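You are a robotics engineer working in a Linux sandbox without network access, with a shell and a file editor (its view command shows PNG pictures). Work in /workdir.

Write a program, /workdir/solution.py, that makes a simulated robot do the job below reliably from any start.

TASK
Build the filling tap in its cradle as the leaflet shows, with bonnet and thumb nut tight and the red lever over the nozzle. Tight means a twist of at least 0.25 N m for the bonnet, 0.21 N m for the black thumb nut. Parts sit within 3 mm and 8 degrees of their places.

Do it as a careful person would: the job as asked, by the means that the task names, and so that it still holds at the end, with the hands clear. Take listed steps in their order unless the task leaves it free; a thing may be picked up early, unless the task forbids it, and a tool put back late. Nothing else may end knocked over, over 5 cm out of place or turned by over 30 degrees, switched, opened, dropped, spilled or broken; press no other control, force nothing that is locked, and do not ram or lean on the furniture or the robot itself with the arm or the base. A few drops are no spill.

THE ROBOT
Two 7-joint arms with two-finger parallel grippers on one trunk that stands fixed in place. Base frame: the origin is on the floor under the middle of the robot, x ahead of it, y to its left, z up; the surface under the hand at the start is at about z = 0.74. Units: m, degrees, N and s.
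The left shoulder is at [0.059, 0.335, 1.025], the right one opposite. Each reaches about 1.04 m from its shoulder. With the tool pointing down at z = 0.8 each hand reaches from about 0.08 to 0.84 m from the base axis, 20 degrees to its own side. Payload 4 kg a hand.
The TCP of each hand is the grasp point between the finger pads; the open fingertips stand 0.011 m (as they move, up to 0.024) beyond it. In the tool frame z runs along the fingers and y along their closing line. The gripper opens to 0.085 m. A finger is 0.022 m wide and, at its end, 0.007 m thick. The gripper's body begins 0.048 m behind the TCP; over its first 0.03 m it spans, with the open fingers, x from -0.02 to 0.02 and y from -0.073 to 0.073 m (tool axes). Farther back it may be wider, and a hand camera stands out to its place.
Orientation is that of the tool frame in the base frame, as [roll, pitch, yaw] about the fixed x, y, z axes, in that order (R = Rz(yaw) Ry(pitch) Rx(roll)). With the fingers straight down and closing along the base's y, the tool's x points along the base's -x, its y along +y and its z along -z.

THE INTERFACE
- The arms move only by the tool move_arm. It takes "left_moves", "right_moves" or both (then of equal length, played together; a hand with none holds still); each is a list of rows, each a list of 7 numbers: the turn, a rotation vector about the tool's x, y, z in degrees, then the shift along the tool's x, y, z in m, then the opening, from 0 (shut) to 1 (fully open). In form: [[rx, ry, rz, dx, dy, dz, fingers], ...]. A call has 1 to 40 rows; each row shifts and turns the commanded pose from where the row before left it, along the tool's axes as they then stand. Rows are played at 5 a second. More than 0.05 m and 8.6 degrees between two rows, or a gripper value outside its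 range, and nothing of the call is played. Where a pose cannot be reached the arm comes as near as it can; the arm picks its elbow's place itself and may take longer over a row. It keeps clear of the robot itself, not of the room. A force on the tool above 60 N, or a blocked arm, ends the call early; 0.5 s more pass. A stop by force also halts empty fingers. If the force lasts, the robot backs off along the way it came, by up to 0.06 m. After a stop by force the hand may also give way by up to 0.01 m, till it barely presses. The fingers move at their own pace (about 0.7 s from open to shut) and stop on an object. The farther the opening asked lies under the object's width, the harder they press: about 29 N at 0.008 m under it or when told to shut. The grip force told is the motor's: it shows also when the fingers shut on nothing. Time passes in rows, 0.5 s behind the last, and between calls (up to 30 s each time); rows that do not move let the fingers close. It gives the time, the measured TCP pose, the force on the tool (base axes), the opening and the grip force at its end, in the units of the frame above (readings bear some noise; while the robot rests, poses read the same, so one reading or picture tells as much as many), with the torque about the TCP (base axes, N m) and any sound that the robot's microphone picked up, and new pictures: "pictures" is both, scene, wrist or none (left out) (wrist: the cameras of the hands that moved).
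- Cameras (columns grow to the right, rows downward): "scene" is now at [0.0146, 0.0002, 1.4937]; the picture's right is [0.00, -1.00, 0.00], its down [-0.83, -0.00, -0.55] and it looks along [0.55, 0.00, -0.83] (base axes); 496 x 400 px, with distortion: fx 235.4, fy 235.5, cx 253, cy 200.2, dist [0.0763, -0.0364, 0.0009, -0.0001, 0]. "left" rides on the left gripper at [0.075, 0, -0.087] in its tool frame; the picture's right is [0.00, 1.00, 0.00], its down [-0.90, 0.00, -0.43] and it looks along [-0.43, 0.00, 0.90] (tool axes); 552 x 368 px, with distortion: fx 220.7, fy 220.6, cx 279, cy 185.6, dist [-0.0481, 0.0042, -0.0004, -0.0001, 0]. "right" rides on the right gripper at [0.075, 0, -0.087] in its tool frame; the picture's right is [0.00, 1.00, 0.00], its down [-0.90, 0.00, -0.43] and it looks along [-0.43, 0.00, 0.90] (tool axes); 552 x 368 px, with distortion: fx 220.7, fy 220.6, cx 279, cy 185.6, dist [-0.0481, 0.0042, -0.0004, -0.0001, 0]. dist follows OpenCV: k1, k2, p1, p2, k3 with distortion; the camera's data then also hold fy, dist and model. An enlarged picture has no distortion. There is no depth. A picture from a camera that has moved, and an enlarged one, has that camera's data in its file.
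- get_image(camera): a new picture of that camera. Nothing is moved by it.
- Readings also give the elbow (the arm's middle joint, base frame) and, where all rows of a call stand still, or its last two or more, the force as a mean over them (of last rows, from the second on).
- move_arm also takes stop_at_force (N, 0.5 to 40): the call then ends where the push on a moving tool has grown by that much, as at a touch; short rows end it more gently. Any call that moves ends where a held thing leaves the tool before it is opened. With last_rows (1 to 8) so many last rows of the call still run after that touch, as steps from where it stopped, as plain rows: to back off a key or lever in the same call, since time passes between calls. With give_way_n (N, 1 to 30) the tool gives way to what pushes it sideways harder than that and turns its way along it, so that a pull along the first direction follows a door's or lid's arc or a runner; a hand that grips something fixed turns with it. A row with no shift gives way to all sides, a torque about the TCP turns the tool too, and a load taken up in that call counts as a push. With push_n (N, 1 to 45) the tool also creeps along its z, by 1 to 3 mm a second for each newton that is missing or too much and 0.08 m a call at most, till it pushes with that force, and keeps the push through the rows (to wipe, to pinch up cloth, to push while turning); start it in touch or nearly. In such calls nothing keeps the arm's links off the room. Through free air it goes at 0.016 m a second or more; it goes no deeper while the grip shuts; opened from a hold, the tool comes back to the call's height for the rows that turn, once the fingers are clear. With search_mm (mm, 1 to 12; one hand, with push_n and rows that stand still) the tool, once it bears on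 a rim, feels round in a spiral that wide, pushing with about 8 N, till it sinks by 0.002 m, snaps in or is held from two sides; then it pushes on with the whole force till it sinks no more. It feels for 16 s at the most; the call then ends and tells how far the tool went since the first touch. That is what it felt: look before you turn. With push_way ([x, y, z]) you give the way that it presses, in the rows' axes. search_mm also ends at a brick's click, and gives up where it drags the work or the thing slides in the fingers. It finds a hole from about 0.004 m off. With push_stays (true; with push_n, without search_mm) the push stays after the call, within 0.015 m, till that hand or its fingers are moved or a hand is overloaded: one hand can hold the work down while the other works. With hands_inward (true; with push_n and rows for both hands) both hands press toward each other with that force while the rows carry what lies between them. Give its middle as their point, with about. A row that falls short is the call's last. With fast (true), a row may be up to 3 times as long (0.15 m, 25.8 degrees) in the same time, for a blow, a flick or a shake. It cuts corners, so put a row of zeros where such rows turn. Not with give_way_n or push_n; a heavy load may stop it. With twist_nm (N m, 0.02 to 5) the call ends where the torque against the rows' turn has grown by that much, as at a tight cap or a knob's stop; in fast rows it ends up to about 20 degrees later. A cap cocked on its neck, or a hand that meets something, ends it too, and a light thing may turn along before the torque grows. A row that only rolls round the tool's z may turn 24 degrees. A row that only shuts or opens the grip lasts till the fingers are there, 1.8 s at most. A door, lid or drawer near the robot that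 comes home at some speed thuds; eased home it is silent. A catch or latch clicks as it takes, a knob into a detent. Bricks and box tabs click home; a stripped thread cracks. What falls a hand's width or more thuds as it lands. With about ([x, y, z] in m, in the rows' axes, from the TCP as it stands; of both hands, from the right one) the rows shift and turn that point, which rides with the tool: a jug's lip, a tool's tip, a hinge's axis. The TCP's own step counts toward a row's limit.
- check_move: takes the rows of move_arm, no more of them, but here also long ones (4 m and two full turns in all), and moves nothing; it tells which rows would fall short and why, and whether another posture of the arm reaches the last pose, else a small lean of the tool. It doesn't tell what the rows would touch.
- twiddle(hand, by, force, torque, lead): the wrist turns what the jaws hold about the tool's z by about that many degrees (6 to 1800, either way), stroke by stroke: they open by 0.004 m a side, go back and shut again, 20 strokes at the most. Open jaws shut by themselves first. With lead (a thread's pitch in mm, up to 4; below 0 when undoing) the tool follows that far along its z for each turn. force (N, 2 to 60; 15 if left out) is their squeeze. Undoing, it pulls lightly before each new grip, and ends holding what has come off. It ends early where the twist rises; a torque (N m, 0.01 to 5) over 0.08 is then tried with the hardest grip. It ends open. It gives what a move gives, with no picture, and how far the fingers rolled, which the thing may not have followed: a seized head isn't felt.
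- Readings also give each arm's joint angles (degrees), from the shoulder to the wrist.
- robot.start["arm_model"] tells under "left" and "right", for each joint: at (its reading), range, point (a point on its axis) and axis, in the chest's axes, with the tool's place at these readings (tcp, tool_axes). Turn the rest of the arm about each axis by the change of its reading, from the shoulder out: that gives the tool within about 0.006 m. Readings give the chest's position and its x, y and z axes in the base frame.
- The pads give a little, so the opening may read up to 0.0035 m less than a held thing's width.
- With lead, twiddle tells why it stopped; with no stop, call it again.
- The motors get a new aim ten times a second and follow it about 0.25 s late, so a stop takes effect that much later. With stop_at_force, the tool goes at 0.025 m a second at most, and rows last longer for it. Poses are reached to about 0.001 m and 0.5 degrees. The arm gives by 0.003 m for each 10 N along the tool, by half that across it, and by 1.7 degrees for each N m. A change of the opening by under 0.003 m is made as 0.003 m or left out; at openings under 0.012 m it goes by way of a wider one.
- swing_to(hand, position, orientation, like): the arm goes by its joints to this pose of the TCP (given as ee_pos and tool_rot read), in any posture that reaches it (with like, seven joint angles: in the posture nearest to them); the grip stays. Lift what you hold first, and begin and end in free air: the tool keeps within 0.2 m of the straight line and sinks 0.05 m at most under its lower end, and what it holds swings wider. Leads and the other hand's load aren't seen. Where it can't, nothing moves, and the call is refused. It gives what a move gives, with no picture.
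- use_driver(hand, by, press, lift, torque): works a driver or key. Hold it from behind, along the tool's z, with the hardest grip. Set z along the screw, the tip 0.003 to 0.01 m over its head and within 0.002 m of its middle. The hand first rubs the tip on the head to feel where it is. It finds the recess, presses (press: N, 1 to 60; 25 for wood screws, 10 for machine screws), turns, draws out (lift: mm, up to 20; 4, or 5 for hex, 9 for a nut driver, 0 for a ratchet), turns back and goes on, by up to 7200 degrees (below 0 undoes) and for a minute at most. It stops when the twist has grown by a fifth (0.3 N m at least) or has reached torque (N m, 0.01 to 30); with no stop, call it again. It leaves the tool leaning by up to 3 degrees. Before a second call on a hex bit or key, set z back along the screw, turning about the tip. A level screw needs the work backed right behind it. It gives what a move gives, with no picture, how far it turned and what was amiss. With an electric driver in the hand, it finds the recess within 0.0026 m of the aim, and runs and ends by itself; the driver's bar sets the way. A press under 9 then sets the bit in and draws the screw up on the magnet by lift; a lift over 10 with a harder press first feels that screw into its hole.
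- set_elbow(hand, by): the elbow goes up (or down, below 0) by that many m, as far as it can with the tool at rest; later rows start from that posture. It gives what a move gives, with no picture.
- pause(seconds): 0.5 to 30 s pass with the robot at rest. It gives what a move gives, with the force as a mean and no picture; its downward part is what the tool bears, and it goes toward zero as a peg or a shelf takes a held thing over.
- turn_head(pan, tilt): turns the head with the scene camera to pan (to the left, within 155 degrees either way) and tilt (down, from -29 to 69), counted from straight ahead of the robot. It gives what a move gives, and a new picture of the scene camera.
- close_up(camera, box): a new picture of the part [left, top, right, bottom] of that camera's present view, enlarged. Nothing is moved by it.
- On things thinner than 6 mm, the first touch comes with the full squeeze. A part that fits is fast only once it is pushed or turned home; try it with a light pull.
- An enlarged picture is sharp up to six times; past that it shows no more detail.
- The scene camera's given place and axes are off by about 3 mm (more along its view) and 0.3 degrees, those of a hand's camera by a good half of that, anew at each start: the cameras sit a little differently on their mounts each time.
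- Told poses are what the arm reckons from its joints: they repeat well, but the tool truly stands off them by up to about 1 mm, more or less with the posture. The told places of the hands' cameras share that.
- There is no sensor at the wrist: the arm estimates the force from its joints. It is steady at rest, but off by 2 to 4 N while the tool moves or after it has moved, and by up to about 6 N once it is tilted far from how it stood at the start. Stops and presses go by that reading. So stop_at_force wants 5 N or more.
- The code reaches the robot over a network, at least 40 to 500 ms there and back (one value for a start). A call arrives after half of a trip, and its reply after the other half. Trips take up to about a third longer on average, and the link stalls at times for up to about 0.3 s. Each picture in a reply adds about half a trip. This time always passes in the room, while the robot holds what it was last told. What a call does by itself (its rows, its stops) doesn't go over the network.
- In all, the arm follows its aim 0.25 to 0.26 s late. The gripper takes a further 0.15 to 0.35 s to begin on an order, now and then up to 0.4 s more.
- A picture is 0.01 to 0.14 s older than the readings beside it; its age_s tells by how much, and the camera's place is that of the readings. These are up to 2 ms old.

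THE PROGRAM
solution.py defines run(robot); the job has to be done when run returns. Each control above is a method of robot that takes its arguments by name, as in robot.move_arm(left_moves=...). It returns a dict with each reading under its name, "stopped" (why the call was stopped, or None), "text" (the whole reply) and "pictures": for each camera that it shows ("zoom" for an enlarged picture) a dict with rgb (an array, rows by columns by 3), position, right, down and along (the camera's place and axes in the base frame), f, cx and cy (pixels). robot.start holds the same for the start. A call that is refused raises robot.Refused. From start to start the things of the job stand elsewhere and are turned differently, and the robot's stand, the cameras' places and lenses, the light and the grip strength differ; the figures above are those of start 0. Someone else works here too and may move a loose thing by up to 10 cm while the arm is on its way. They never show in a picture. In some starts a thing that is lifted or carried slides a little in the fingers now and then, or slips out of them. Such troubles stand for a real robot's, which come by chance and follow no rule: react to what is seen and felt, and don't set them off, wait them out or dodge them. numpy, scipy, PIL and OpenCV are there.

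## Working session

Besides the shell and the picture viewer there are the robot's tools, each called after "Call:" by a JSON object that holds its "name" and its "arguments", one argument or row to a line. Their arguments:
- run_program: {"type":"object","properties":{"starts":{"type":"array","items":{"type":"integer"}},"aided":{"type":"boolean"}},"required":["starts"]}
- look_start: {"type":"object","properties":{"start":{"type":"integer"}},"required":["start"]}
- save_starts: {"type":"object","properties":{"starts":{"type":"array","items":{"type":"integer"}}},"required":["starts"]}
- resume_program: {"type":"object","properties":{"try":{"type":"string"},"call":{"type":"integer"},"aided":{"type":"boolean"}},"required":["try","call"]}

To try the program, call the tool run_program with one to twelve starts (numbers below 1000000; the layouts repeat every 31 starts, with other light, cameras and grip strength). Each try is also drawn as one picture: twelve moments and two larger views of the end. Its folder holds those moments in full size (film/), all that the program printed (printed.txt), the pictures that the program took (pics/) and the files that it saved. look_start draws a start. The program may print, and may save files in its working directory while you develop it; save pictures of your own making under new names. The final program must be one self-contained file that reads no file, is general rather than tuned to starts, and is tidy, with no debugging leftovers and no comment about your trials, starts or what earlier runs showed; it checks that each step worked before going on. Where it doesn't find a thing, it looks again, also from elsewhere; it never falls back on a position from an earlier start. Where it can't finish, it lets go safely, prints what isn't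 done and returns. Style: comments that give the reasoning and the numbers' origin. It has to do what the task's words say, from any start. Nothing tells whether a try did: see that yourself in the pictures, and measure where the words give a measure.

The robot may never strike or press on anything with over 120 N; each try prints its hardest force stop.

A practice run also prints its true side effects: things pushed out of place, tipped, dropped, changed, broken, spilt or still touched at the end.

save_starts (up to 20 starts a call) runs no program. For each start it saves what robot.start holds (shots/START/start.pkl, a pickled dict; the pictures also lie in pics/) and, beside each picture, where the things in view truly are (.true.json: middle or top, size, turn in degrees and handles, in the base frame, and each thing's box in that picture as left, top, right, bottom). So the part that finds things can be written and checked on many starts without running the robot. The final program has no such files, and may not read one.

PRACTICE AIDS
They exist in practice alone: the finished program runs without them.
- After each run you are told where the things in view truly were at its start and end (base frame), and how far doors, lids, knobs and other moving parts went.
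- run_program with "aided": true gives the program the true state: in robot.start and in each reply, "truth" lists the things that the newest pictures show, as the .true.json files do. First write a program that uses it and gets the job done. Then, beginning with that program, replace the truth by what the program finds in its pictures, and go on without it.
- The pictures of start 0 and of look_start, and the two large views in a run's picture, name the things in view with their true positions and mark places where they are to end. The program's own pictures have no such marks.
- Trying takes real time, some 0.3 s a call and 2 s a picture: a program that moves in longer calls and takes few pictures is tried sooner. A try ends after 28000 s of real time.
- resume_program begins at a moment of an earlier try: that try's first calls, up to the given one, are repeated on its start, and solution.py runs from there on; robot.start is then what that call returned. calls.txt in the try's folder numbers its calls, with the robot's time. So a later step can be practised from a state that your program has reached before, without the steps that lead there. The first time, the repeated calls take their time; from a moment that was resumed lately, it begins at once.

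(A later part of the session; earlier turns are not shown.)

```bash
cd /workdir; cat src/1_head.py src/2_seeing.py
```

```text
"""Builds the filling tap in its cradle, in the leaflet's order.

Lengths are in mm and angles in degrees. A pose is a 4 x 4 matrix in the robot's base frame.
The "site" is the frame of the work board: its origin lies on the board's top under the middle
of the casting's bowl, x runs along the nozzle, y toward the leaflet and z up. The sizes of the
parts and fixtures were measured in enlarged pictures; where they stand is found anew each time.
"""
from contextlib import suppress
from dataclasses import dataclass
from itertools import islice

import cv2
import numpy as np
from numpy.linalg import inv, norm
from scipy.spatial.transform import Rotation


class Trouble(Exception):
    """A step did not work out; the text says what was seen or felt."""


class Blocked(Trouble):
    """There is no way for a hand to get at something."""


# ---------------------------------------------------------------------------- geometry

def pose(x=0., y=0., z=0., yaw=0., pitch=0., roll=0.):
    """The pose with this shift and the turn Rz(yaw) Ry(pitch) Rx(roll); arrays give many poses."""
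    values = np.stack(np.broadcast_arrays(x, y, z, yaw, pitch, roll), -1).astype(float)
    flat = values.reshape(-1, 6)
    result = np.tile(np.eye(4), (len(flat), 1, 1))
    result[:, :3, :3] = Rotation.from_euler("ZYX", flat[:, 3:], degrees=True).as_matrix()
    result[:, :3, 3] = flat[:, :3]
    return result.reshape(values.shape[:-1] + (4, 4))


def carry(poses, points):
    """Points given in a pose's own frame, in the frame outside it."""
    return points @ np.swapaxes(poses[..., :3, :3], -1, -2) + poses[..., None, :3, 3]


def raised(poses, by):
    return pose(z=by) @ poses


def turned(start, vector):
    """The pose turned about its own origin by a rotation vector in the outer frame."""
    result = start.copy()
    result[:3, :3] = Rotation.from_rotvec(vector, degrees=True).as_matrix() @ start[:3, :3]
    return result


def difference(start, end):
    """The rotation vector and the shift that lead from one pose to another, in the first's axes."""
    step = inv(start) @ end
    return Rotation.from_matrix(step[:3, :3]).as_rotvec(degrees=True), step[:3, 3]


def wrap(angle, period=360.):
    return (angle + period / 2) % period - period / 2


def bearing(vector):
    return np.degrees(np.arctan2(vector[..., 1], vector[..., 0]))


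def yaw_of(poses):
    return bearing(poses[..., :3, 0])


def tilt_of(poses):
    return np.degrees(np.arccos(np.clip(poses[..., 2, 2], -1, 1)))


def unit(vectors):
    return vectors / np.maximum(norm(vectors, axis=-1, keepdims=True), 1e-9)


def grid(*axes):
    """Every combination of the values, one per row."""
    return np.stack(np.meshgrid(*axes, indexing="ij"), -1).reshape(-1, len(axes))


def span(low, high, step):
    """Even steps of at most this size from low to high, both included."""
    return np.linspace(low, high, int(np.ceil((high - low) / step)) + 1)


# Solids are functions that give the distance of points from them, below 0 inside. They tell both
# what hides an edge from a camera and what a hand would run into.

def block(xs, ys, zs, yaw=0.):
    low, high = np.sort([xs, ys, zs]).T
    axes = pose(yaw=yaw)[:3, :3]
    return lambda points: (abs(points @ axes - (low + high) / 2) - (high - low) / 2).max(-1)


def tube(radius, bottom, top, bore=-np.inf, at=(0., 0.)):
    def distance(points):
        out = norm(points[..., :2] - at, axis=-1)
        return np.maximum(np.maximum(out - radius, bore - out),
                          np.maximum(points[..., 2] - top, bottom - points[..., 2]))
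    return distance


def union(solids):
    return lambda points: np.min([solid(points) for solid in solids], axis=0)


def bounded(solid, middle, radius):
    """The same solid, quicker: far from the circle that it stands in, that circle will do."""
    def distance(points):
        result = norm(points[..., :2] - middle, axis=-1) - radius
        near = result < 15
        result[near] = solid(points[near])
        return result
    return distance


def placed(solid, where):
    back = inv(where)
    return lambda points: solid(points @ back[:3, :3].T + back[:3, 3])


# ---------------------------------------------------------------------------- seeing
#
# Everything is found the same way: the edges of its known shape are drawn into the picture for
# many trial poses, and the pose whose edges lie best on the picture's edges wins. Edges hold up
# under any light, also on polished metal; colour only helps to tell the parts apart.

TABLE_GUESS = 740.  # the table's height as told; each hand feels for the true one
CLUTTER = .25       # the score that mere clutter reaches near a given place
SEEN = .33          # the score from which a fit counts
FOUND = .38         # the same for the best fit in a whole picture, where there is more clutter to choose from
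CERTAIN = .6        # the score that nothing but the thing itself reaches


def circle(radius, z, where=np.eye(4)):
    """Points of a sharp edge, each with the edge's direction."""
    angles = span(0, 2 * np.pi, min(1.5 / radius, .25))[1:]
    out = np.c_[np.cos(angles), np.sin(angles), 0 * angles]
    return np.c_[carry(where, radius * out + [0, 0, z]), np.cross([0, 0, 1], out) @ where[:3, :3].T]


def stroke(*corners, step=1.5):
    """The same for straight edges from corner to corner."""
    pieces = []
    for start, end in zip(np.array(corners[:-1], float), np.array(corners[1:], float)):
        points = start + span(0, 1, step / norm(end - start))[1:-1, None] * (end - start)
        pieces.append(np.c_[points, np.tile(unit(end - start), (len(points), 1))])
    return np.vstack(pieces)


def rectangle(xs, ys, z, step=1.5):
    return stroke(*[(xs[i], ys[j], z) for i, j in ((0, 0), (1, 0), (1, 1), (0, 1), (0, 0))], step=step)


def barrel(radius, bottom, top, step=2.):
    """Points of a round face, each with its normal. Those seen at a graze form its outline."""
    angles, heights = grid(np.radians(np.arange(0, 360, 5)), span(bottom, top, step)).T
    out = np.c_[np.cos(angles), np.sin(angles), 0 * angles]
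    return np.c_[radius * out + np.outer(heights, [0, 0, 1]), out]


def sphere(radius, count=1500):
    heights, angles = np.linspace(-1, 1, count), np.arange(count) * np.pi * (3 - np.sqrt(5))
    out = np.c_[np.sqrt(1 - heights[:, None] ** 2) * np.c_[np.cos(angles), np.sin(angles)], heights]
    return np.c_[radius * out, out]


class Shape:
    """What a thing looks like: sharp edges, round faces, its body, and spots of its colour."""

    def __init__(self, edges, faces=(), solids=(), colour=None, spots=()):
        self.edges = np.vstack(edges)
        self.faces = np.vstack([np.empty((0, 6)), *faces])
        self.solid = union(solids)
        self.colour = colour
        self.spots = np.vstack([np.empty((0, 3)), *[spot[:, :3] for spot in spots]])
        self.points = np.vstack([self.edges, self.faces[::5]])[:, :3]
        self.radius = norm(self.points, axis=1).max()


# Ranges of hue (degrees), saturation and brightness, wide enough for a colour cast and for glare.
# Polished steel takes on the colour of what it mirrors.
COLOURS = {"green": ((85, 185), (.2, 1), (.05, 1)),
           "blue": ((195, 240), (.45, 1), (.12, 1)),
           "yellow": ((36, 72), (.45, 1), (.15, 1)),
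           "brown": ((8, 40), (.5, 1), (.12, 1)),
           "red": ((-25, 20), (.3, 1), (.15, 1)),
           "black": ((0, 360), (0, .4), (0, .5)),
           "steel": ((0, 360), (0, .65), (.12, 1)),
           "mirror": ((0, 360), (0, .65), (.12, 1))}      # steel that shows an image of the room
GREY = ("steel", "black")       # much else has these colours too


def camera_pose(picture):
    """A picture's camera as a pose: x to the right, y down and z along the view."""
    result = np.eye(4)
    axes = np.array([picture["right"], picture["down"], picture["along"]]).T
    result[:3, :3] = Rotation.from_matrix(axes).as_matrix()
    result[:3, 3] = 1000 * np.array(picture["position"])
    return result


def close_up(robot, name, lens, camera, points, margin):
    """Enlarges the part of a camera's view that holds these points, and a margin in mm round them.
    Enlarged pictures have no distortion."""
    local = carry(inv(camera), np.reshape(points, (-1, 3)))
    pixels = lens["f"] * local[:, :2] / local[:, 2:] + [lens["cx"], lens["cy"]]
    size = np.array(lens["rgb"].shape[1::-1])
    needed = np.ptp(pixels, axis=0) + 2 * margin * lens["f"] / local[:, 2].mean()
    half = size / 2 * np.clip((needed / size).max(), 1 / 6, 1)      # sharp up to 6 times
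    middle = np.clip((pixels.min(0) + pixels.max(0)) / 2, half, size - half)
    box = np.rint(np.r_[middle - half, middle + half]).astype(int).tolist()
    return robot.close_up(camera=name, box=box)["pictures"]["zoom"]


class View:
    """An enlarged picture with its camera, and the solids that may stand in front of things."""

    def __init__(self, picture, error=0., screens=()):
        camera = camera_pose(picture)
        self.axes, self.eye = camera[:3, :3], camera[:3, 3] + error
        self.f, self.middle = picture["f"], np.array([picture["cx"], picture["cy"]])
        self.rgb = picture["rgb"].astype(np.float32)
        self.size = np.array(self.rgb.shape[1::-1])
        self.screens = list(screens)
        self.maps = {}

    def pixels(self, points):
        local = (points - self.eye) @ self.axes
        return local[..., :2] / local[..., 2:] * self.f + self.middle

    def on_level(self, pixels, z):
        """The points at height z that these pixels show."""
        rays = np.c_[(pixels - self.middle) / self.f, np.ones(len(pixels))] @ self.axes.T
        return self.eye + rays * ((z - self.eye[2]) / rays[:, 2])[:, None]

    def pixel_size(self, point):
        return (point - self.eye) @ self.axes[:, 2] / self.f

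    def mask(self, colour):
        if colour not in self.maps:
            hue, saturation, value = cv2.split(cv2.cvtColor(
                cv2.GaussianBlur(self.rgb, (0, 0), 1) / 255, cv2.COLOR_RGB2HSV))
            hues, saturations, values = COLOURS[colour]
            inside = (((hue - hues[0]) % 360 <= hues[1] - hues[0])
                      & (saturations[0] <= saturation) & (saturation <= saturations[1])
                      & (values[0] <= value) & (value <= values[1]))
            if colour != "green":
                inside &= self.mask("green") == 0
            if colour == "mirror":
                inside &= self.detail() > .3
            self.maps[colour] = inside.astype(np.float32)
        return self.maps[colour]

    def detail(self):
        """The share of the 16 mm round each pixel that is filled with edges of mixed directions. It is 0.4
        to 0.7 on a polished ball and under 0.2 on plain faces and straight edges. An edge counts in full
        from a change in brightness of 8 % a mm."""
        size = self.pixel_size(self.on_level(self.size[None] / 2, TABLE_GUESS)[0])
        image = cv2.GaussianBlur(np.log(self.rgb.mean(-1) + 20), (0, 0), .75 / size)
        slope = (cv2.Sobel(image, -1, 1, 0) + 1j * cv2.Sobel(image, -1, 0, 1)) / (8 * size)
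        field = (slope / np.maximum(abs(slope), .08)) ** 2
        means = cv2.blur(np.dstack([abs(field), field.real, field.imag]), (int(16 / size) + 1,) * 2)
        return means[..., 0] - norm(means[..., 1:], axis=-1)

    def edge_map(self, blur):
        """Each pixel's edge as a vector at twice its angle, so that light-to-dark and
        dark-to-light count alike. Its length is near 1 on any edge that stands out of the grain."""
        if blur not in self.maps:
            image = cv2.GaussianBlur(np.log(self.rgb + 20), (0, 0), blur)
            field = ((cv2.Sobel(image, -1, 1, 0) + 1j * cv2.Sobel(image, -1, 0, 1)) ** 2).sum(-1)
            strength = np.sqrt(abs(field)).astype(np.float32)
            nearby = cv2.dilate(strength, np.ones((2 * int(1.5 * blur + 1) + 1,) * 2))
            field /= strength * (nearby + 2.5 * np.median(strength)) + 1e-9
            self.maps[blur] = np.dstack([field.real, field.imag]).astype(np.float32)
        return self.maps[blur]

    @staticmethod
    def sample(image, pixels):
        """The image's values at a table of pixels, 0 outside it."""
        pixels = pixels.astype(np.float32)
        return np.hstack([cv2.remap(image, pixels[:, first:first + 30000], None, cv2.INTER_LINEAR)
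                          for first in range(0, pixels.shape[1], 30000)])

    @staticmethod
    def rays(points, eye):
        """Points along the lines of sight: on their first 100 mm, and where a hand's fingers may be."""
        way = unit(eye - points)[:, None]
        left = np.minimum(np.arange(50., 150, 4)[:, None], norm(eye - points, axis=1)[:, None, None] - .5)
        return np.hstack([points[:, None] + way * np.r_[.5, 1:12, 12:100:2.5][:, None], eye - way * left])

    def unscreened(self, points):
        rays = self.rays(points, self.eye)
        return np.all([(screen(rays) > 0).all(1) for screen in self.screens] + [np.full(len(rays), True)], 0)

    def own_outline(self, shape, where):
        """The edges that the shape would show in this pose with nothing else in the way."""
        eye = carry(inv(where), self.eye[None])
        points, normals = shape.faces[:, :3], shape.faces[:, 3:]
        toward = unit(eye - points)
        grazing = abs((toward * normals).sum(1)) < .044     # half the 5 degrees between a barrel's points
        edges = np.vstack([shape.edges, np.c_[points, unit(np.cross(normals, toward))][grazing]])
        return edges[(shape.solid(self.rays(edges[:, :3], eye)) > -.15).all(1)]

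    def outline(self, shape, where):
        edges = self.own_outline(shape, where)
        return edges[self.unscreened(carry(where, edges[:, :3]))]

    def shown(self, shape, where):
        """The share of the shape's outline that lies in the picture with nothing in front of it."""
        pixels = self.pixels(carry(where, self.outline(shape, where)[:, :3]))
        return ((0 < pixels) & (pixels < self.size)).all(1).sum() / max(len(self.own_outline(shape, where)), 1)

    def agreement(self, edges, poses, blur):
        """For each pose and edge point: 1 on a like edge of the picture, about 0 elsewhere."""
        at = self.pixels(carry(poses, edges[:, :3]))
        x, y = np.moveaxis(unit(self.pixels(carry(poses, edges[:, :3] + edges[:, 3:])) - at), -1, 0)
        found = self.sample(self.edge_map(blur), at)
        return found[..., 0] * (y * y - x * x) - found[..., 1] * 2 * x * y

    def coloured(self, shape, where, colour=None):
        """The share of the shape's unscreened spots that have this colour, or else its own."""
        spots = carry(where, shape.spots)
        pixels = self.pixels(spots[self.unscreened(spots)])
        return float(self.sample(self.mask(colour or shape.colour), pixels[None]).mean()) if len(pixels) else 0.


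def fit(views, shape, guess, spread, frame=None):
    """The best pose near a guess, and its score from 0 to 1. The spread gives how far x, y, z,
    yaw, pitch and roll may differ, in a frame that stands upright in the guess unless it is given.

    A wide draw on blurred edges picks the right hill; differential evolution then climbs it on
    ever sharper ones."""
    rng = np.random.default_rng(0)
    spread = np.array(spread, float)
    frame = pose(*guess[:3, 3]) if frame is None else frame
    rest = inv(frame) @ guess
    crowd = rng.uniform(-1, 1, (min(12 * 5 ** np.count_nonzero(spread), 3000), 6))
    crowd[0] = 0
    best, counts = guess, []
    for smear in (.6, .25, 0):    # mm
        seen = [(view, view.outline(shape, best),
                 round(max(smear / view.pixel_size(best[:3, 3]), 1.) * 2) / 2) for view in views]
        seen = [entry for entry in seen if len(entry[1]) > 10]
        if not seen:
            return guess, 0.
        counts.append(sum(len(edges) for _, edges, _ in seen))

        def rate(trials):
            poses = frame @ pose(*(trials * spread).T) @ rest
            return np.hstack([view.agreement(edges, poses, blur) for view, edges, blur in seen]).mean(1)

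        scores = rate(crowd)
        order = np.argsort(-scores)[:40]
        crowd, scores = crowd[order], scores[order]
        for _ in range(20):
            leaders = np.argsort(-scores)[rng.integers(6, size=len(crowd))]
            one, other = rng.integers(len(crowd), size=(2, len(crowd)))
            trials = np.clip(crowd + .6 * (crowd[leaders] - crowd) + .7 * (crowd[one] - crowd[other]), -1, 1)
            new = rate(trials)
            crowd[new > scores], scores[new > scores] = trials[new > scores], new[new > scores]
        winner = crowd[scores.argmax()]
        best = frame @ pose(*winner * spread) @ rest
        crowd = np.clip(winner + rng.normal(size=(200, 6)) * rng.uniform(0, .15, (200, 1)), -1, 1)
        crowd[0] = winner
    # A pose that hides behind something must not win on the few edges that are left of it.
    return best, float(scores.max()) * min(1.5 * counts[-1] / counts[0], 1)


def refit(views, shape, guess, likely, possible, slack, frame=None):
    """A fit within the likely spread, unless one within the possible spread is clearly better and
    lies over slack mm from it. The narrow fit is the more exact, as pictures say little about depth."""
    near, near_score = fit(views, shape, guess, likely, frame)
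    far, far_score = fit(views, shape, guess, possible, frame)
    apart = placed(shape.solid, near)(carry(far, shape.points)).max()
    return far if far_score > near_score + .06 and apart > slack else near, max(near_score, far_score)


def scan(view, shape, colour, rests, allowed):
    """The likeliest places of a shape anywhere in a picture, best first. The rests are the ways
    it may lie, as poses at their heights; allowed tells at which points."""
    found = []
    for rest in rests:
        height = rest[2, 3]
        size = view.pixel_size(view.on_level(view.size[None] / 2, height)[0])
        blur = float(np.clip(round(2.4 / size) / 2, 1.5, 8))     # about 1.2 mm
        pixels = grid(*[np.arange(0, side, 1.5 * blur) for side in view.size])
        points = view.on_level(pixels, height)
        keep = np.flatnonzero(allowed(points, rest))
        spots = shape.spots[::len(shape.spots) // 8] @ rest[:3, :3].T
        for spot in spots[:2], spots:      # two spots weed out most places
            if len(keep):
                shares = view.sample(view.mask(colour), view.pixels(points[keep] + spot[:, None]))
                keep = keep[shares.mean(0) > .4]
        tiles = (3 * pixels[keep] // view.size) @ [1, 3]     # the outline differs over the picture
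        for tile in np.unique(tiles):
            poses = np.tile(rest, ((tiles == tile).sum(), 1, 1))
            poses[:, :3, 3] = points[keep[tiles == tile]]
            edges = view.own_outline(shape, poses.mean(0))
            for count, best in (24, 100), (len(edges), 1):
                scores = view.agreement(edges[np.linspace(0, len(edges) - 1, count).astype(int)], poses, blur).mean(1)
                poses = poses[np.argsort(-scores)[:best]]
            found.append((scores.max(), poses[0]))
    return [where for score, where in sorted(found, key=lambda entry: -entry[0]) if score > .2]
```

```bash
cd /workdir; cat src/3_parts.py
```

```text
# ---------------------------------------------------------------------------- the parts

DOWN = pose(roll=180)       # a hand with the fingers straight down and its camera on the +x side
PAD = 11.                   # half the width of a finger
LEANS = np.array([0, 3, 6, 10, 14, 18, 22, 26, -3, -6, -10, -14, -18, -22, -26])
STEEP = np.r_[25:70:5, -65:-20:5]       # leans that leave room for a quarter turn to the other side


def fingertip(gap):
    """How far the fingertips stand beyond the TCP. They swing on links 57 mm long, which gives
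    the told 11 mm when open and 24 mm when shut."""
    return np.sqrt(57.05 ** 2 - (gap / 2 - 5) ** 2) - 32.8


def grips(point, width, spins, leans=LEANS, creep=.3):
    """Poses of a hand whose fingertips come down to a point and no lower, for every spin about the
    vertical and every lean about the closing line. With each degree of lean their low corner creeps
    nearer to the point, so that the pads still cover a flat part."""
    spin, lean = grid(spins, leans).T
    aside = np.clip(creep * lean, -10, 10)
    rise = (PAD - abs(aside)) * abs(np.sin(np.radians(lean)))
    return (pose(point[0], point[1], point[2] + rise, spin) @ DOWN
            @ pose(pitch=lean) @ pose(aside, 0, -fingertip(width)))


def ring(outside, bore, height, colour, chamfer=0.):
    edges = [circle(radius, z) for radius in (outside, bore + chamfer) for z in (0, height)]
    if chamfer:
        edges += [circle(bore, chamfer), circle(bore, height - chamfer)]
    return Shape(edges, [barrel(outside, 0, height)], [tube(outside, 0, height, bore)],
                 colour, [circle((outside + bore) / 2, .8 * height)])


def seat_shape():
    """It stands on its rim, with its axis along x and its middle at the origin. Edge-on between the pads,
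    only the two short ends of its tread tell its place, so they get many points."""
    upright = pose(pitch=90)
    tread = barrel(16, -1.8, 1.8, step=.3)
    return Shape([circle(radius, z, upright) for radius in (15.3, 9.8) for z in (-2.55, 2.55)],
                 [np.c_[carry(upright, tread[:, :3]), carry(upright, tread[:, 3:])]],
                 [placed(tube(15.4, -2.55, 2.55, 9.8), upright)], "blue", [circle(13, 0, upright)])


def ball_shape():
    """The stem's ball, with its middle as the origin. It is bored and flattened along x."""
    face = sphere(17.1)
    return Shape([circle(9.6, side, pose(pitch=90)) for side in (-13.6, 13.6)], [face[abs(face[:, 0]) < 13.6]],
                 [lambda points: np.maximum(norm(points, axis=-1) - 17.1, abs(points[..., 0]) - 13.6),
                  tube(6.05, 0, 58.5), tube(4.1, 0, 78.3)])


BALL = ball_shape()


def stem_shape():
    """Under the ball is a spigot; over it are the shaft, a square 8 mm across and the thread."""
    square = ([rectangle((-4, 4), (-4, 4), z, 1) for z in (58.5, 65.1)]
              + [stroke((x, y, 58.5), (x, y, 65.1), step=1) for x in (-4, 4) for y in (-4, 4)])
    return Shape([BALL.edges, circle(6.05, 58.5), circle(3, 79.3)] + square,
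                 [BALL.faces, barrel(4.8, -22.2, -17), barrel(6.05, 16, 58.5), barrel(4.1, 66.5, 78.3)],
                 [BALL.solid, tube(4.8, -22.2, 0), block((-4, 4), (-4, 4), (58.5, 65.1))],
                 "steel", [circle(7, 3), stroke((0, 0, 58), (0, 0, 78), step=3)])


def bonnet_shape():
    """A round flange under a hexagon whose flats face along x."""
    corners = carry(pose(yaw=np.arange(30, 400, 60)), np.array([[25.45, 0, 0]]))[:, 0]
    walls = [block((10.55, 22.05), (-12.7, 12.7), (0, 25), yaw) for yaw in range(0, 360, 60)]
    return Shape([circle(30.05, 7.2), circle(10.55, 25), circle(6.45, 17),
                  stroke(*corners + [0, 0, 7.2]), stroke(*corners + [0, 0, 25])],
                 [], walls + [tube(30, 0, 7.2, 6.45), tube(20, 0, 17, 6.45)], "steel", [circle(17, 25)])


def lever_shape():
    """The square hole is at the origin and the red sleeve along +x."""
    return Shape([rectangle((-11.9, 12), (-11, 11), 8), rectangle((-4.3, 4.3), (-4.3, 4.3), 8, 1),
                  rectangle((40.3, 121), (-8.1, 8.1), 8.5, 4),
                  stroke((12, 8, 6), (40, 8, 6)), stroke((12, -8, 6), (40, -8, 6))],
                 [], [block((-12, 12), (-11, 11), (0, 7.9)), block((12, 121), (-8, 8), (0, 5.9))],
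                 "red", [stroke((45, 0, 8), (118, 0, 8), step=4)])


class Stance:
    """A way for a part to rest on a floor at z = 0, and the grips that take it from there."""

    def __init__(self, width, hold, rest=np.eye(4), period=0, spins=(0,), creep=.3, drop=0.):
        self.width = width      # the fingers' gap when they hold it
        self.rest = rest        # its pose
        self.period = period    # the turn about the vertical after which it looks the same, 0 if round
        self.play = 12 if period else 0     # how far a fit may turn it from a first guess
        self.drop = drop        # how high it is let go when it is stood up again, for the fingers' sake
        # In the part's own frame: the hand's poses with the fingertips down to the hold, those for standing
        # it up, and the turns that make no difference to it.
        self.grips, self.steep_grips = (inv(rest) @ grips(hold, width, spins, leans, creep) for leans in (LEANS, STEEP))
        self.turns = inv(rest) @ pose(yaw=np.arange(0, 360, period or 15)) @ rest

    def headings(self, shape):
        """Its poses for a search: half a step moves no edge by more than about 4 mm."""
        step = min(np.degrees(8 / norm(carry(self.rest, shape.points)[:, :2], axis=1).max()), 22.5)
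        return pose(yaw=span(0, self.period, step)[:-1] if self.period else [0]) @ self.rest


def on_its_side(width, height):
    """A ring that lies on its round face. Turned upright, it hangs over the pads' other corner."""
    return [Stance(width, (0, 0, 2), pose(-height / 2, 0, width / 2, pitch=90), 180, drop=12)]


@dataclass(eq=False)
class Part:
    """A part and how it is handled. Its frame has z up as it stands in the finished tap."""
    name: str
    shape: Shape
    home: np.ndarray        # its place in the finished tap, in the casting's frame
    upright: Stance
    fallen: list = ()       # its other stances
    drop: float = 0.        # how far above its home it is let go
    rolls: tuple = (0,)     # turns about its x that make no difference
    straddle: float = 14.   # the gap at which the fingertips can press on its top
    lean: float = 4.        # how far it may lean in the tap before the rest is on
    sag: tuple = ()         # the shift and turn by which it is likely to lie off its place till then
    sure: float = CLUTTER   # the score that tells it from the bare tap, whose steel has many round edges
    faint: float = 0.       # what is added to its scores for an outline that is hard to see
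    rack: tuple = (np.inf, np.inf)      # where the board has a raised rest for it
    lead: float = 0.        # its thread's pitch
    tight: float = 0.       # the twist that it needs, in N m
    pace: float = 0.        # how far it is turned in a row
    where: np.ndarray = None    # its pose as last seen; None while it is lost or in a hand
    last: np.ndarray = None     # the point where it was last known to be
    built: bool = False

    def __post_init__(self):
        self.stance = self.upright
        self.foot = self.upright.rest[2, 3]
        self.top = self.shape.points[:, 2].max()
        self.hint = None, self.upright, CLUTTER     # while it is lost: the likeliest pose, its stance and score
        self.doubts = []                            # the stances and points where it only seemed to be
        self.ways = (self.upright.turns[:, None] @ pose(roll=self.rolls)).reshape(-1, 4, 4)     # to put it in

    def points(self, where):
        return carry(where, self.shape.points)

    def lose(self):
        self.last, self.where, self.hint = self.where[:3, 3], None, (None, self.upright, CLUTTER)

    def doubt(self):
        self.lose()
        self.doubts.append((self.stance, self.last))

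    def sighting(self, where, stance, score):
        """A sighting counts for less where one has come to nothing before."""
        doubts = sum(was is stance and norm(at - where[:3, 3]) < 15 for was, at in self.doubts)
        return where, stance, score + self.faint - .15 * doubts


def make_parts():
    """The parts in the leaflet's order."""
    nut = Shape([circle(14.25, z) for z in (0, 13)] + [circle(4.3, z) for z in (0, 13)], [],
                [tube(14.2, 0, 13, 4.3)], "black", [circle(9, 13)])
    # Only the washer's top face shows well: its chamfers and sides mirror what lies round it.
    washer = Shape([circle(10.8, 3), circle(4.9, 3)], [], [tube(10.8, 0, 3, 4.5)], "steel", [circle(7.8, 3)])
    return [
        # A seat is let go with the fingertips just over the rim; a third of it is in its slot by then.
        *[Part("blue seat ring", seat_shape(), pose(side * 16.55, 0, 27),
               Stance(5.2, (0, 0, 21), pose(z=16), 180, (90,)),
               [Stance(32, (0, 0, .3), pose(z=2.55, pitch=90), drop=7)],
               drop=26.3, rolls=range(-24, 25, 6), straddle=0, lean=20) for side in (-1, 1)],
        # Held by its square, the stem lines up with the pads, and so its bore with the pipe.
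        # Fallen, it lies on its end and on the round or a flat of its ball. Its outline mirrors what lies round it.
        Part("ball stem", stem_shape(), pose(z=27.2), Stance(8, (0, 0, 82.2), pose(z=22.2), 180, (0, 90)),
             [Stance(12.1, (39.5, 0, 1), rest, 360, (0, 180))
              for rest in (pose(z=17.1, pitch=99.5) @ pose(yaw=90), pose(z=14.9, pitch=98))],
             straddle=0, sure=.45, faint=.06),
        # The soft gasket only stays round when it is held by its wall, and only stays in the fingers
        # when they reach past it. The inner finger's links meet the stem's end 24 mm before it is down.
        Part("red gasket", ring(30.05, 24.05, 4, "red"), pose(z=46.5),
             Stance(8.4, (0, 26, -2.5), spins=(0, 180), drop=3), drop=24, straddle=40, rack=(-189.5, 75)),
        # Its twist grows by 0.1 N m a degree once it is down, so it is turned slowly.
        Part("bonnet", bonnet_shape(), pose(z=50.3), Stance(44.1, (0, 0, 13), period=60, spins=(30,)),
             drop=5.7, straddle=26, sure=.42, lead=2, tight=.25, pace=3),
        Part("yellow packing", ring(9.85, 6.6, 10, "yellow", .8), pose(z=67.3),
             Stance(19.7, (0, 0, 3)), on_its_side(19.7, 10), drop=6),
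        Part("brown collar", ring(12.75, 6.55, 7, "brown", .8), pose(z=77),
             Stance(25.5, (0, 0, 1.2)), on_its_side(25.5, 7), drop=.5),
        # It goes on 2 degrees off the nozzle's line, away from the stop pin, which it would only just
        # clear. Its own weight tips it by 9 degrees, and the washer with it, till the nut is down.
        Part("red lever", lever_shape(), pose(z=85.2, yaw=2), Stance(22, (0, 0, 1.2), period=360, spins=(0, 180)),
             lean=12, rack=(102.5, -100)),
        # The washer is thin, so the fingers reach past it, and with their very corners if they lean.
        Part("washer", washer, pose(z=92.7), Stance(21.7, (0, 0, -2), creep=.5, drop=2.5),
             drop=5.5, lean=14, sag=(1.4, 0, 1.3, 0, 8), sure=.35, rack=(40.5, -100)),
        Part("black thumb nut", nut, pose(z=95.5), Stance(30, (0, 0, 3)), on_its_side(30, 13),
             drop=8.2, lean=8, lead=1.25, tight=.21, pace=10)]


RIM = 57.4          # the height of the bowl's rim
STEM_TOP = 106.     # the height of the stem's end, once it is in
BOARD = ((-254.5, 285.5), (-150, 130))
ROOM = ((-620, 560), (-410, 150))       # the free part of the table, from the left wall and up to the leaflet
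TABLE, RACK = -10., 8.      # the heights of the table and of the rests on the board
SLOTS = ((-209.5, -94.5), (-154.5, -94.5))      # the seats' racks
RESTS = union([tube(7.7, 0, RACK, at=(40.5, -100))]      # the washer's post and the lever's rails
              + [block((x - 3, x + 3), (-114, -86), (0, RACK)) for x in (110, 210)])


def casting_shape():
    """The bowl's rim gives the casting's place; the two hexagons on its pipe and the outer walls
    of the two slots for the seats give its heading."""
    edges = [circle(34.65, RIM), circle(31.95, RIM)]
    for side in (-1, 1):
        section = [(-17.2, 37.1), (0, 47), (17.2, 37.1)]
        edges += [stroke((side * 38, y, z), (side * 60, y, z)) for y, z in section]
        edges += [stroke(*[(side * x, y, z) for y, z in section]) for x in (38, 60)]
        edges += [stroke((side * 19.9, -16, 46), (side * 19.9, 16, 46))]
    return Shape(edges, [], [tube(34.6, 0, RIM, 32)])


CASTING = casting_shape()
STEM_END = Shape([circle(2.95, STEM_TOP), circle(4, STEM_TOP - 1.4)], [barrel(4, 97, STEM_TOP - 1.4)],
                 [tube(2.95, 0, STEM_TOP), tube(4, 0, STEM_TOP - 1.4)])
SLOT = Shape([rectangle((-3.1, 3.1), (-16.2, 16.2), 10.5), rectangle((-7.8, 7.8), (-20, 20), 10.5)],
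             [], [block((-7.8, 7.8), (-20, 20), (0, 10))])
BOARD_EDGE = Shape([rectangle(*BOARD, 0, step=6)], [], [block(*BOARD, (TABLE, -1))])


def ground(points):
    return np.minimum(block(*BOARD, (TABLE, 0))(points), points[..., 2] - TABLE)


def walls(points):
    """The room's corner, on the left and at the back."""
    return np.minimum(points[..., 0] - ROOM[0][0], 385 - points[..., 1])


def leaflet(points):
    """It leans back from just behind the board."""
    x, y, z = np.moveaxis(points, -1, 0)
    return np.maximum((152 + .45 * z - y) / 1.1, abs(x - 40) - 220)


# What stands fixed, in the site's frame.
BOWL = bounded(union([tube(34.6, 0, RIM, 30.5), tube(31, 0, 46, 26)]
                     + [block((side * 20, side * 27), (-17, 17), (0, 46)) for side in (-1, 1)]), (0, 0), 35)
PIPE = bounded(union([block((side * 33, end), (-14, 14), (0, 41)) for side, end in ((-1, -83), (1, 116))]
                     + [block((side * 33, side * 60), (-17, 17), (0, 37)) for side in (-1, 1)]      # its hexagons
                     + [block((side * 37, side * 59), (-28, 28), (0, 32)) for side in (-1, 1)]),    # the cradle
               (16, 0), 101)
FIXTURES = [
    PIPE,
    bounded(tube(3, 0, 92.7, at=(54, -12.3)), (54, -12.3), 3),                                 # stop pin
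    bounded(union([block((-197 + side * 14, -197 + side * 17.5), (-36, 6), (0, 32)) for side in (-1, 1)]
                  + [block((-214, -180), (-15 + side * 17, -15 + side * 21), (0, 32)) for side in (-1, 1)]),
            (-197, -15), 28),                                                                  # stem's holder
    bounded(union([placed(SLOT.solid, pose(*slot)) for slot in SLOTS]), (-182, -94), 45),      # seats' racks
    bounded(union([block((-225, -154), (y - 2.5, y + 2.5), (0, RACK - .5)) for y in (56, 94)]),
            (-189.5, 75), 45),                                                                 # gasket's rails
    leaflet, walls]
```

```bash
cd /workdir; cat src/4_arm.py
```

```text
# ---------------------------------------------------------------------------- the arms

SPARE_REACH = 6.        # an arm stretched further than this short of straight moves badly
SPARE_ANGLE = 15.       # nearer to the end of a joint's range, the elbow swings out instead
GIVE = 3.5              # the pads give by up to this much
STILL = [0.] * 6


def rolling(angle, pace):
    """Rows that roll a hand about its fingers, clockwise as seen from the wrist."""
    count = int(abs(angle) / pace) + 1
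    return [[0, 0, angle / count, 0, 0, 0]] * count + [STILL]


def hand_boxes(gap):
    """The hand as boxes (x, y and z ranges in the tool frame), the two pads first."""
    tip, inner = fingertip(gap), gap / 2
    fingers = [((-PAD, PAD), (inner, inner + 7), (tip - 38, tip)),           # pad
               ((-14, 14), (inner + 5, inner + 13), (tip - 30, tip - 9)),    # its backing
               ((-18, 18), (inner + 5, inner + 21), (tip - 40, tip - 24)),   # joint
               ((-20, 20), (inner + 1, min(inner + 42, 73)), (-48, tip - 40))]   # links
    boxes = [(xs, (side * ys[0], side * ys[1]), zs) for xs, ys, zs in fingers for side in (1, -1)]
    return boxes + [((-20, 20), (-73, 73), (-78, -48)),       # body, as told
                    ((-56, 56), (-46, 46), (-360, -78)),      # wrist
                    ((56, 97), (-17, 17), (-112, -76))]       # camera


def hand_points(gap):
    """Points all over the outside of the hand, closer together toward the fingertips."""
    points = []
    for ranges in hand_boxes(gap):
        low, high = np.sort(ranges).T
        step = 4 if high[2] > -10 else 10 if low[2] > -200 else 15
        cloud = grid(*[span(a, b, step) for a, b in zip(low, high)])
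        points.append(cloud[((cloud == low) | (cloud == high)).any(1)])
    return np.vstack(points)


class Arm:
    """One arm with its hand and camera."""

    def __init__(self, robot, side):
        self.robot, self.side = robot, side
        start = robot.start
        self.error = np.zeros(3)        # the hand's true less its told place, in the base's axes
        self.read(start)
        self.opening = self.gap
        model = start["arm_model"][side]
        joints = 1000 * np.array(model["point"])
        self.shoulder = (np.array(start["chest axes"]).T @ [*joints[0, :2], joints[1, 2]]
                         + 1000 * np.array(start["chest position"]))
        self.upper = norm(joints[3] - joints[1])
        self.fore = norm(joints[5] - joints[3])
        self.hand = norm(1000 * np.array(model["tcp"]) - joints[5])
        self.reach = self.upper + self.fore - SPARE_REACH
        self.mirror = np.sign(model["axis"][0][2])    # the two arms count their joints oppositely
        self.lens = start["pictures"][side]
        self.mount = inv(self.pose) @ camera_pose(self.lens)
        self.camera_error = np.zeros(3)               # true less told place, in the tool's axes
        self.limits = np.array(model["range"])[:, 1] - SPARE_ANGLE
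        self.load = None        # the part in the fingers
        self.held = None        # and its pose in the tool's frame

    def read(self, reply):
        def value(name):
            return np.array(reply[f"{self.side}_{name}"], float)
        roll, pitch, yaw = value("tool_rot")
        self.pose = pose(*1000 * value("ee_pos") + self.error, yaw, pitch, roll)
        self.aim = self.pose        # the pose that the next rows will start from
        self.gap = 1000 * float(value("finger_gap"))
        self.force = value("force")
        self.twist = float(value("moment")[2])
        self.joints = value("joint angles")
        self.stopped = reply["stopped"]

    # Reach and posture

    def stretch(self, poses):
        """From the shoulder to the wrist."""
        return poses[..., :3, 3] - self.hand * poses[..., :3, 2] - self.shoulder

    def posture(self, poses):
        """The seven joint angles for these poses with the elbow straight above the arm's line."""
        line = self.stretch(poses)
        length = np.minimum(norm(line, axis=-1), self.upper + self.fore - 1)
        upper, fore = self.upper, self.fore
        lift = np.degrees(np.arctan2(line[..., 2], norm(line[..., :2], axis=-1))
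                          + np.arccos((upper ** 2 + length ** 2 - fore ** 2) / (2 * upper * length)))
        bend = np.degrees(np.arccos((length ** 2 - upper ** 2 - fore ** 2) / (2 * upper * fore)))
        wrist = inv(pose(yaw=bearing(line), pitch=90 - lift + bend)) @ poses
        return np.stack([self.mirror * bearing(line), 90 - lift, 0 * lift, bend,
                         -self.mirror * bearing(wrist[..., :3, 2]), tilt_of(wrist),
                         self.mirror * bearing(wrist[..., 2, :3])], -1)

    def strain(self, poses):
        """How awkward these poses are: leaning, a rolled wrist and a stretched arm all count."""
        length, joints = norm(self.stretch(poses), axis=-1), self.posture(poses)
        cost = (180 - tilt_of(poses)) / 3 + (joints[..., 6] / 70) ** 2 + np.maximum(length - self.reach + 30, 0) / 10
        bent = joints[..., 5] > 2 * SPARE_ANGLE     # a straight wrist has to spin round for small moves
        return np.where((length <= self.reach) & (abs(joints) < self.limits).all(-1) & bent, cost, np.inf)

    def roll(self, at):
        """How far the hand's camera is turned from outward, as the wrist's last joint has it."""
        return self.mirror * self.posture(at)[6]

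    def outward(self, point):
        """The bearing of a point from the shoulder. The wrist's roll is in the middle of its
        range when the hand's camera is on that side."""
        return float(bearing(point - self.shoulder))

    def within_reach(self, goal):
        """The pose, leaned outward about the fingertips as little as needed: that brings the wrist nearer."""
        axis = unit(np.cross(goal[:3, 3] - self.shoulder, [0, 0, 1]))
        for _ in range(120):
            if norm(self.stretch(goal)) <= self.reach:
                break
            goal = turned(goal @ pose(z=20), .5 * axis) @ pose(z=-20)
        return goal

    def line(self, start, end, step=40.):
        """Poses from start to end, a row apart. The turn is split into a heading and a lean, and
        the heading goes the way round that the wrist's range allows."""
        def split(at):
            axis = np.cross([0, 0, -1], at[:3, 2])
            lean = unit(axis) * (180 - tilt_of(at))
            roll = self.roll(at) + self.outward(at[:3, 3])
            return np.r_[at[:3, 3], roll + wrap(yaw_of(turned(at, -lean)) - roll), lean]
        first, last = split(start), split(end)
        change = last - first
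        count = int(max(norm(change[:3]) / step, (abs(change[3]) + norm(change[4:])) / 8)) + 1
        return [self.within_reach(turned(pose(*values[:4]) @ DOWN, values[4:]))
                for values in np.linspace(first, last, count + 1)[1:]]

    # Moving

    def play(self, rows, **options):
        """Plays rows of turn and shift. True if nothing stopped them."""
        rows = [[*map(float, row[:3]), *(float(v) / 1000 for v in row[3:]),
                 float(np.clip(self.opening / 85, 0, 1))] for row in rows]
        for first in range(0, len(rows), 40):
            self.read(self.robot.move_arm(**{f"{self.side}_moves": rows[first:first + 40]}, **options))
            if self.has_lost_load():
                raise Trouble("it slipped out of the fingers")
            if self.stopped:
                return False
        return True

    def follow(self, path, **options):
        """Goes through these poses. The hand comes to rest some 0.5 mm off its aim, another way
        each time, so only a third of that is made good in the next move; more would hunt."""
        rows = []
        for start, end in zip([self.aim] + path, path):
            turn, shift = difference(start, end)
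            parts = int(max(norm(turn) / 8.5, norm(shift) / 49)) + 1    # the limits of a row
            for part in range(parts):
                done = Rotation.from_rotvec(turn * part / parts, degrees=True)
                rows.append([*turn / parts, *done.inv().apply(shift / parts)])
        arrived = self.play(rows + [STILL], **options)    # the still row lets the arm catch up
        turn, shift = difference(path[-1], self.pose)
        if arrived and norm(shift) < 1.6 and norm(turn) < 1:
            self.aim = path[-1] @ turned(pose(*shift / 3), turn / 3)
        return arrived

    def travel(self, path):
        """Goes through free air."""
        if not self.follow(path):
            raise Trouble(f"the {self.side} arm {self.stopped}")

    def move(self, goal, step=40., **options):
        return self.follow(self.line(self.aim, goal, step), **options)

    def feel(self, goal, force=10.):
        """Goes gently down toward a pose, and gives the height that is left where it meets something.
        The force reading wanders, so a stop only counts when a second try gets no further."""
        for _ in range(4):
            before = self.pose[2, 3]
            arrived = self.move(goal, step=5, stop_at_force=force)
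            left = self.pose[2, 3] - goal[2, 3]
            if arrived and left > 1.6:      # it bears on something, too lightly for a stop: ease off
                self.aim = goal
                self.follow([raised(goal, left)])
            if arrived or left < 1.2 or before - self.pose[2, 3] < 1.5:
                break
        return left

    def push(self, rows, force, **options):
        """Plays rows while the hand presses straight down."""
        return self.play(rows, push_n=force, push_way=(-self.pose[2, :3]).tolist(), **options)

    def ease(self, force):
        """Ends a push. One that was not stopped leaves the arm's aim 0.75 mm per newton under the hand."""
        if not self.stopped:
            self.follow([raised(self.pose, .75 * force)])

    def set_fingers(self, gap):
        self.opening = gap
        self.follow([self.aim])

    def has_lost_load(self):
        return self.load is not None and self.gap < self.load.stance.width - GIVE

    def release(self, spare):
        """Under 12 mm the fingers would go by way of a wider gap."""
        self.set_fingers(max(self.load.stance.width + spare, 13.5))
        self.load = None

    def swing(self, goal):
        """Goes through free air by the joints, and ends with the elbow up."""
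        self.read(self.robot.swing_to(
            hand=self.side, position=(goal[:3, 3] / 1000).tolist(), like=self.posture(goal).tolist(),
            orientation=Rotation.from_matrix(goal[:3, :3]).as_euler("xyz", degrees=True).tolist()))

    # Seeing

    def screens(self, at):
        """What the hand itself puts in its camera's way, in a given pose."""
        fingers = placed(union([block(*ranges) for ranges in hand_boxes(self.gap)[:8]]), at)
        return [fingers, placed(self.load.shape.solid, at @ self.held)] if self.load else [fingers]

    def look(self, points, margin, solids=()):
        """An enlarged picture of these points; the solids may stand in the way."""
        picture = close_up(self.robot, self.side, self.lens, self.pose @ self.mount, points, margin)
        error = self.error + self.pose[:3, :3] @ self.camera_error
        return View(picture, error, self.screens(self.pose) + list(solids))
```

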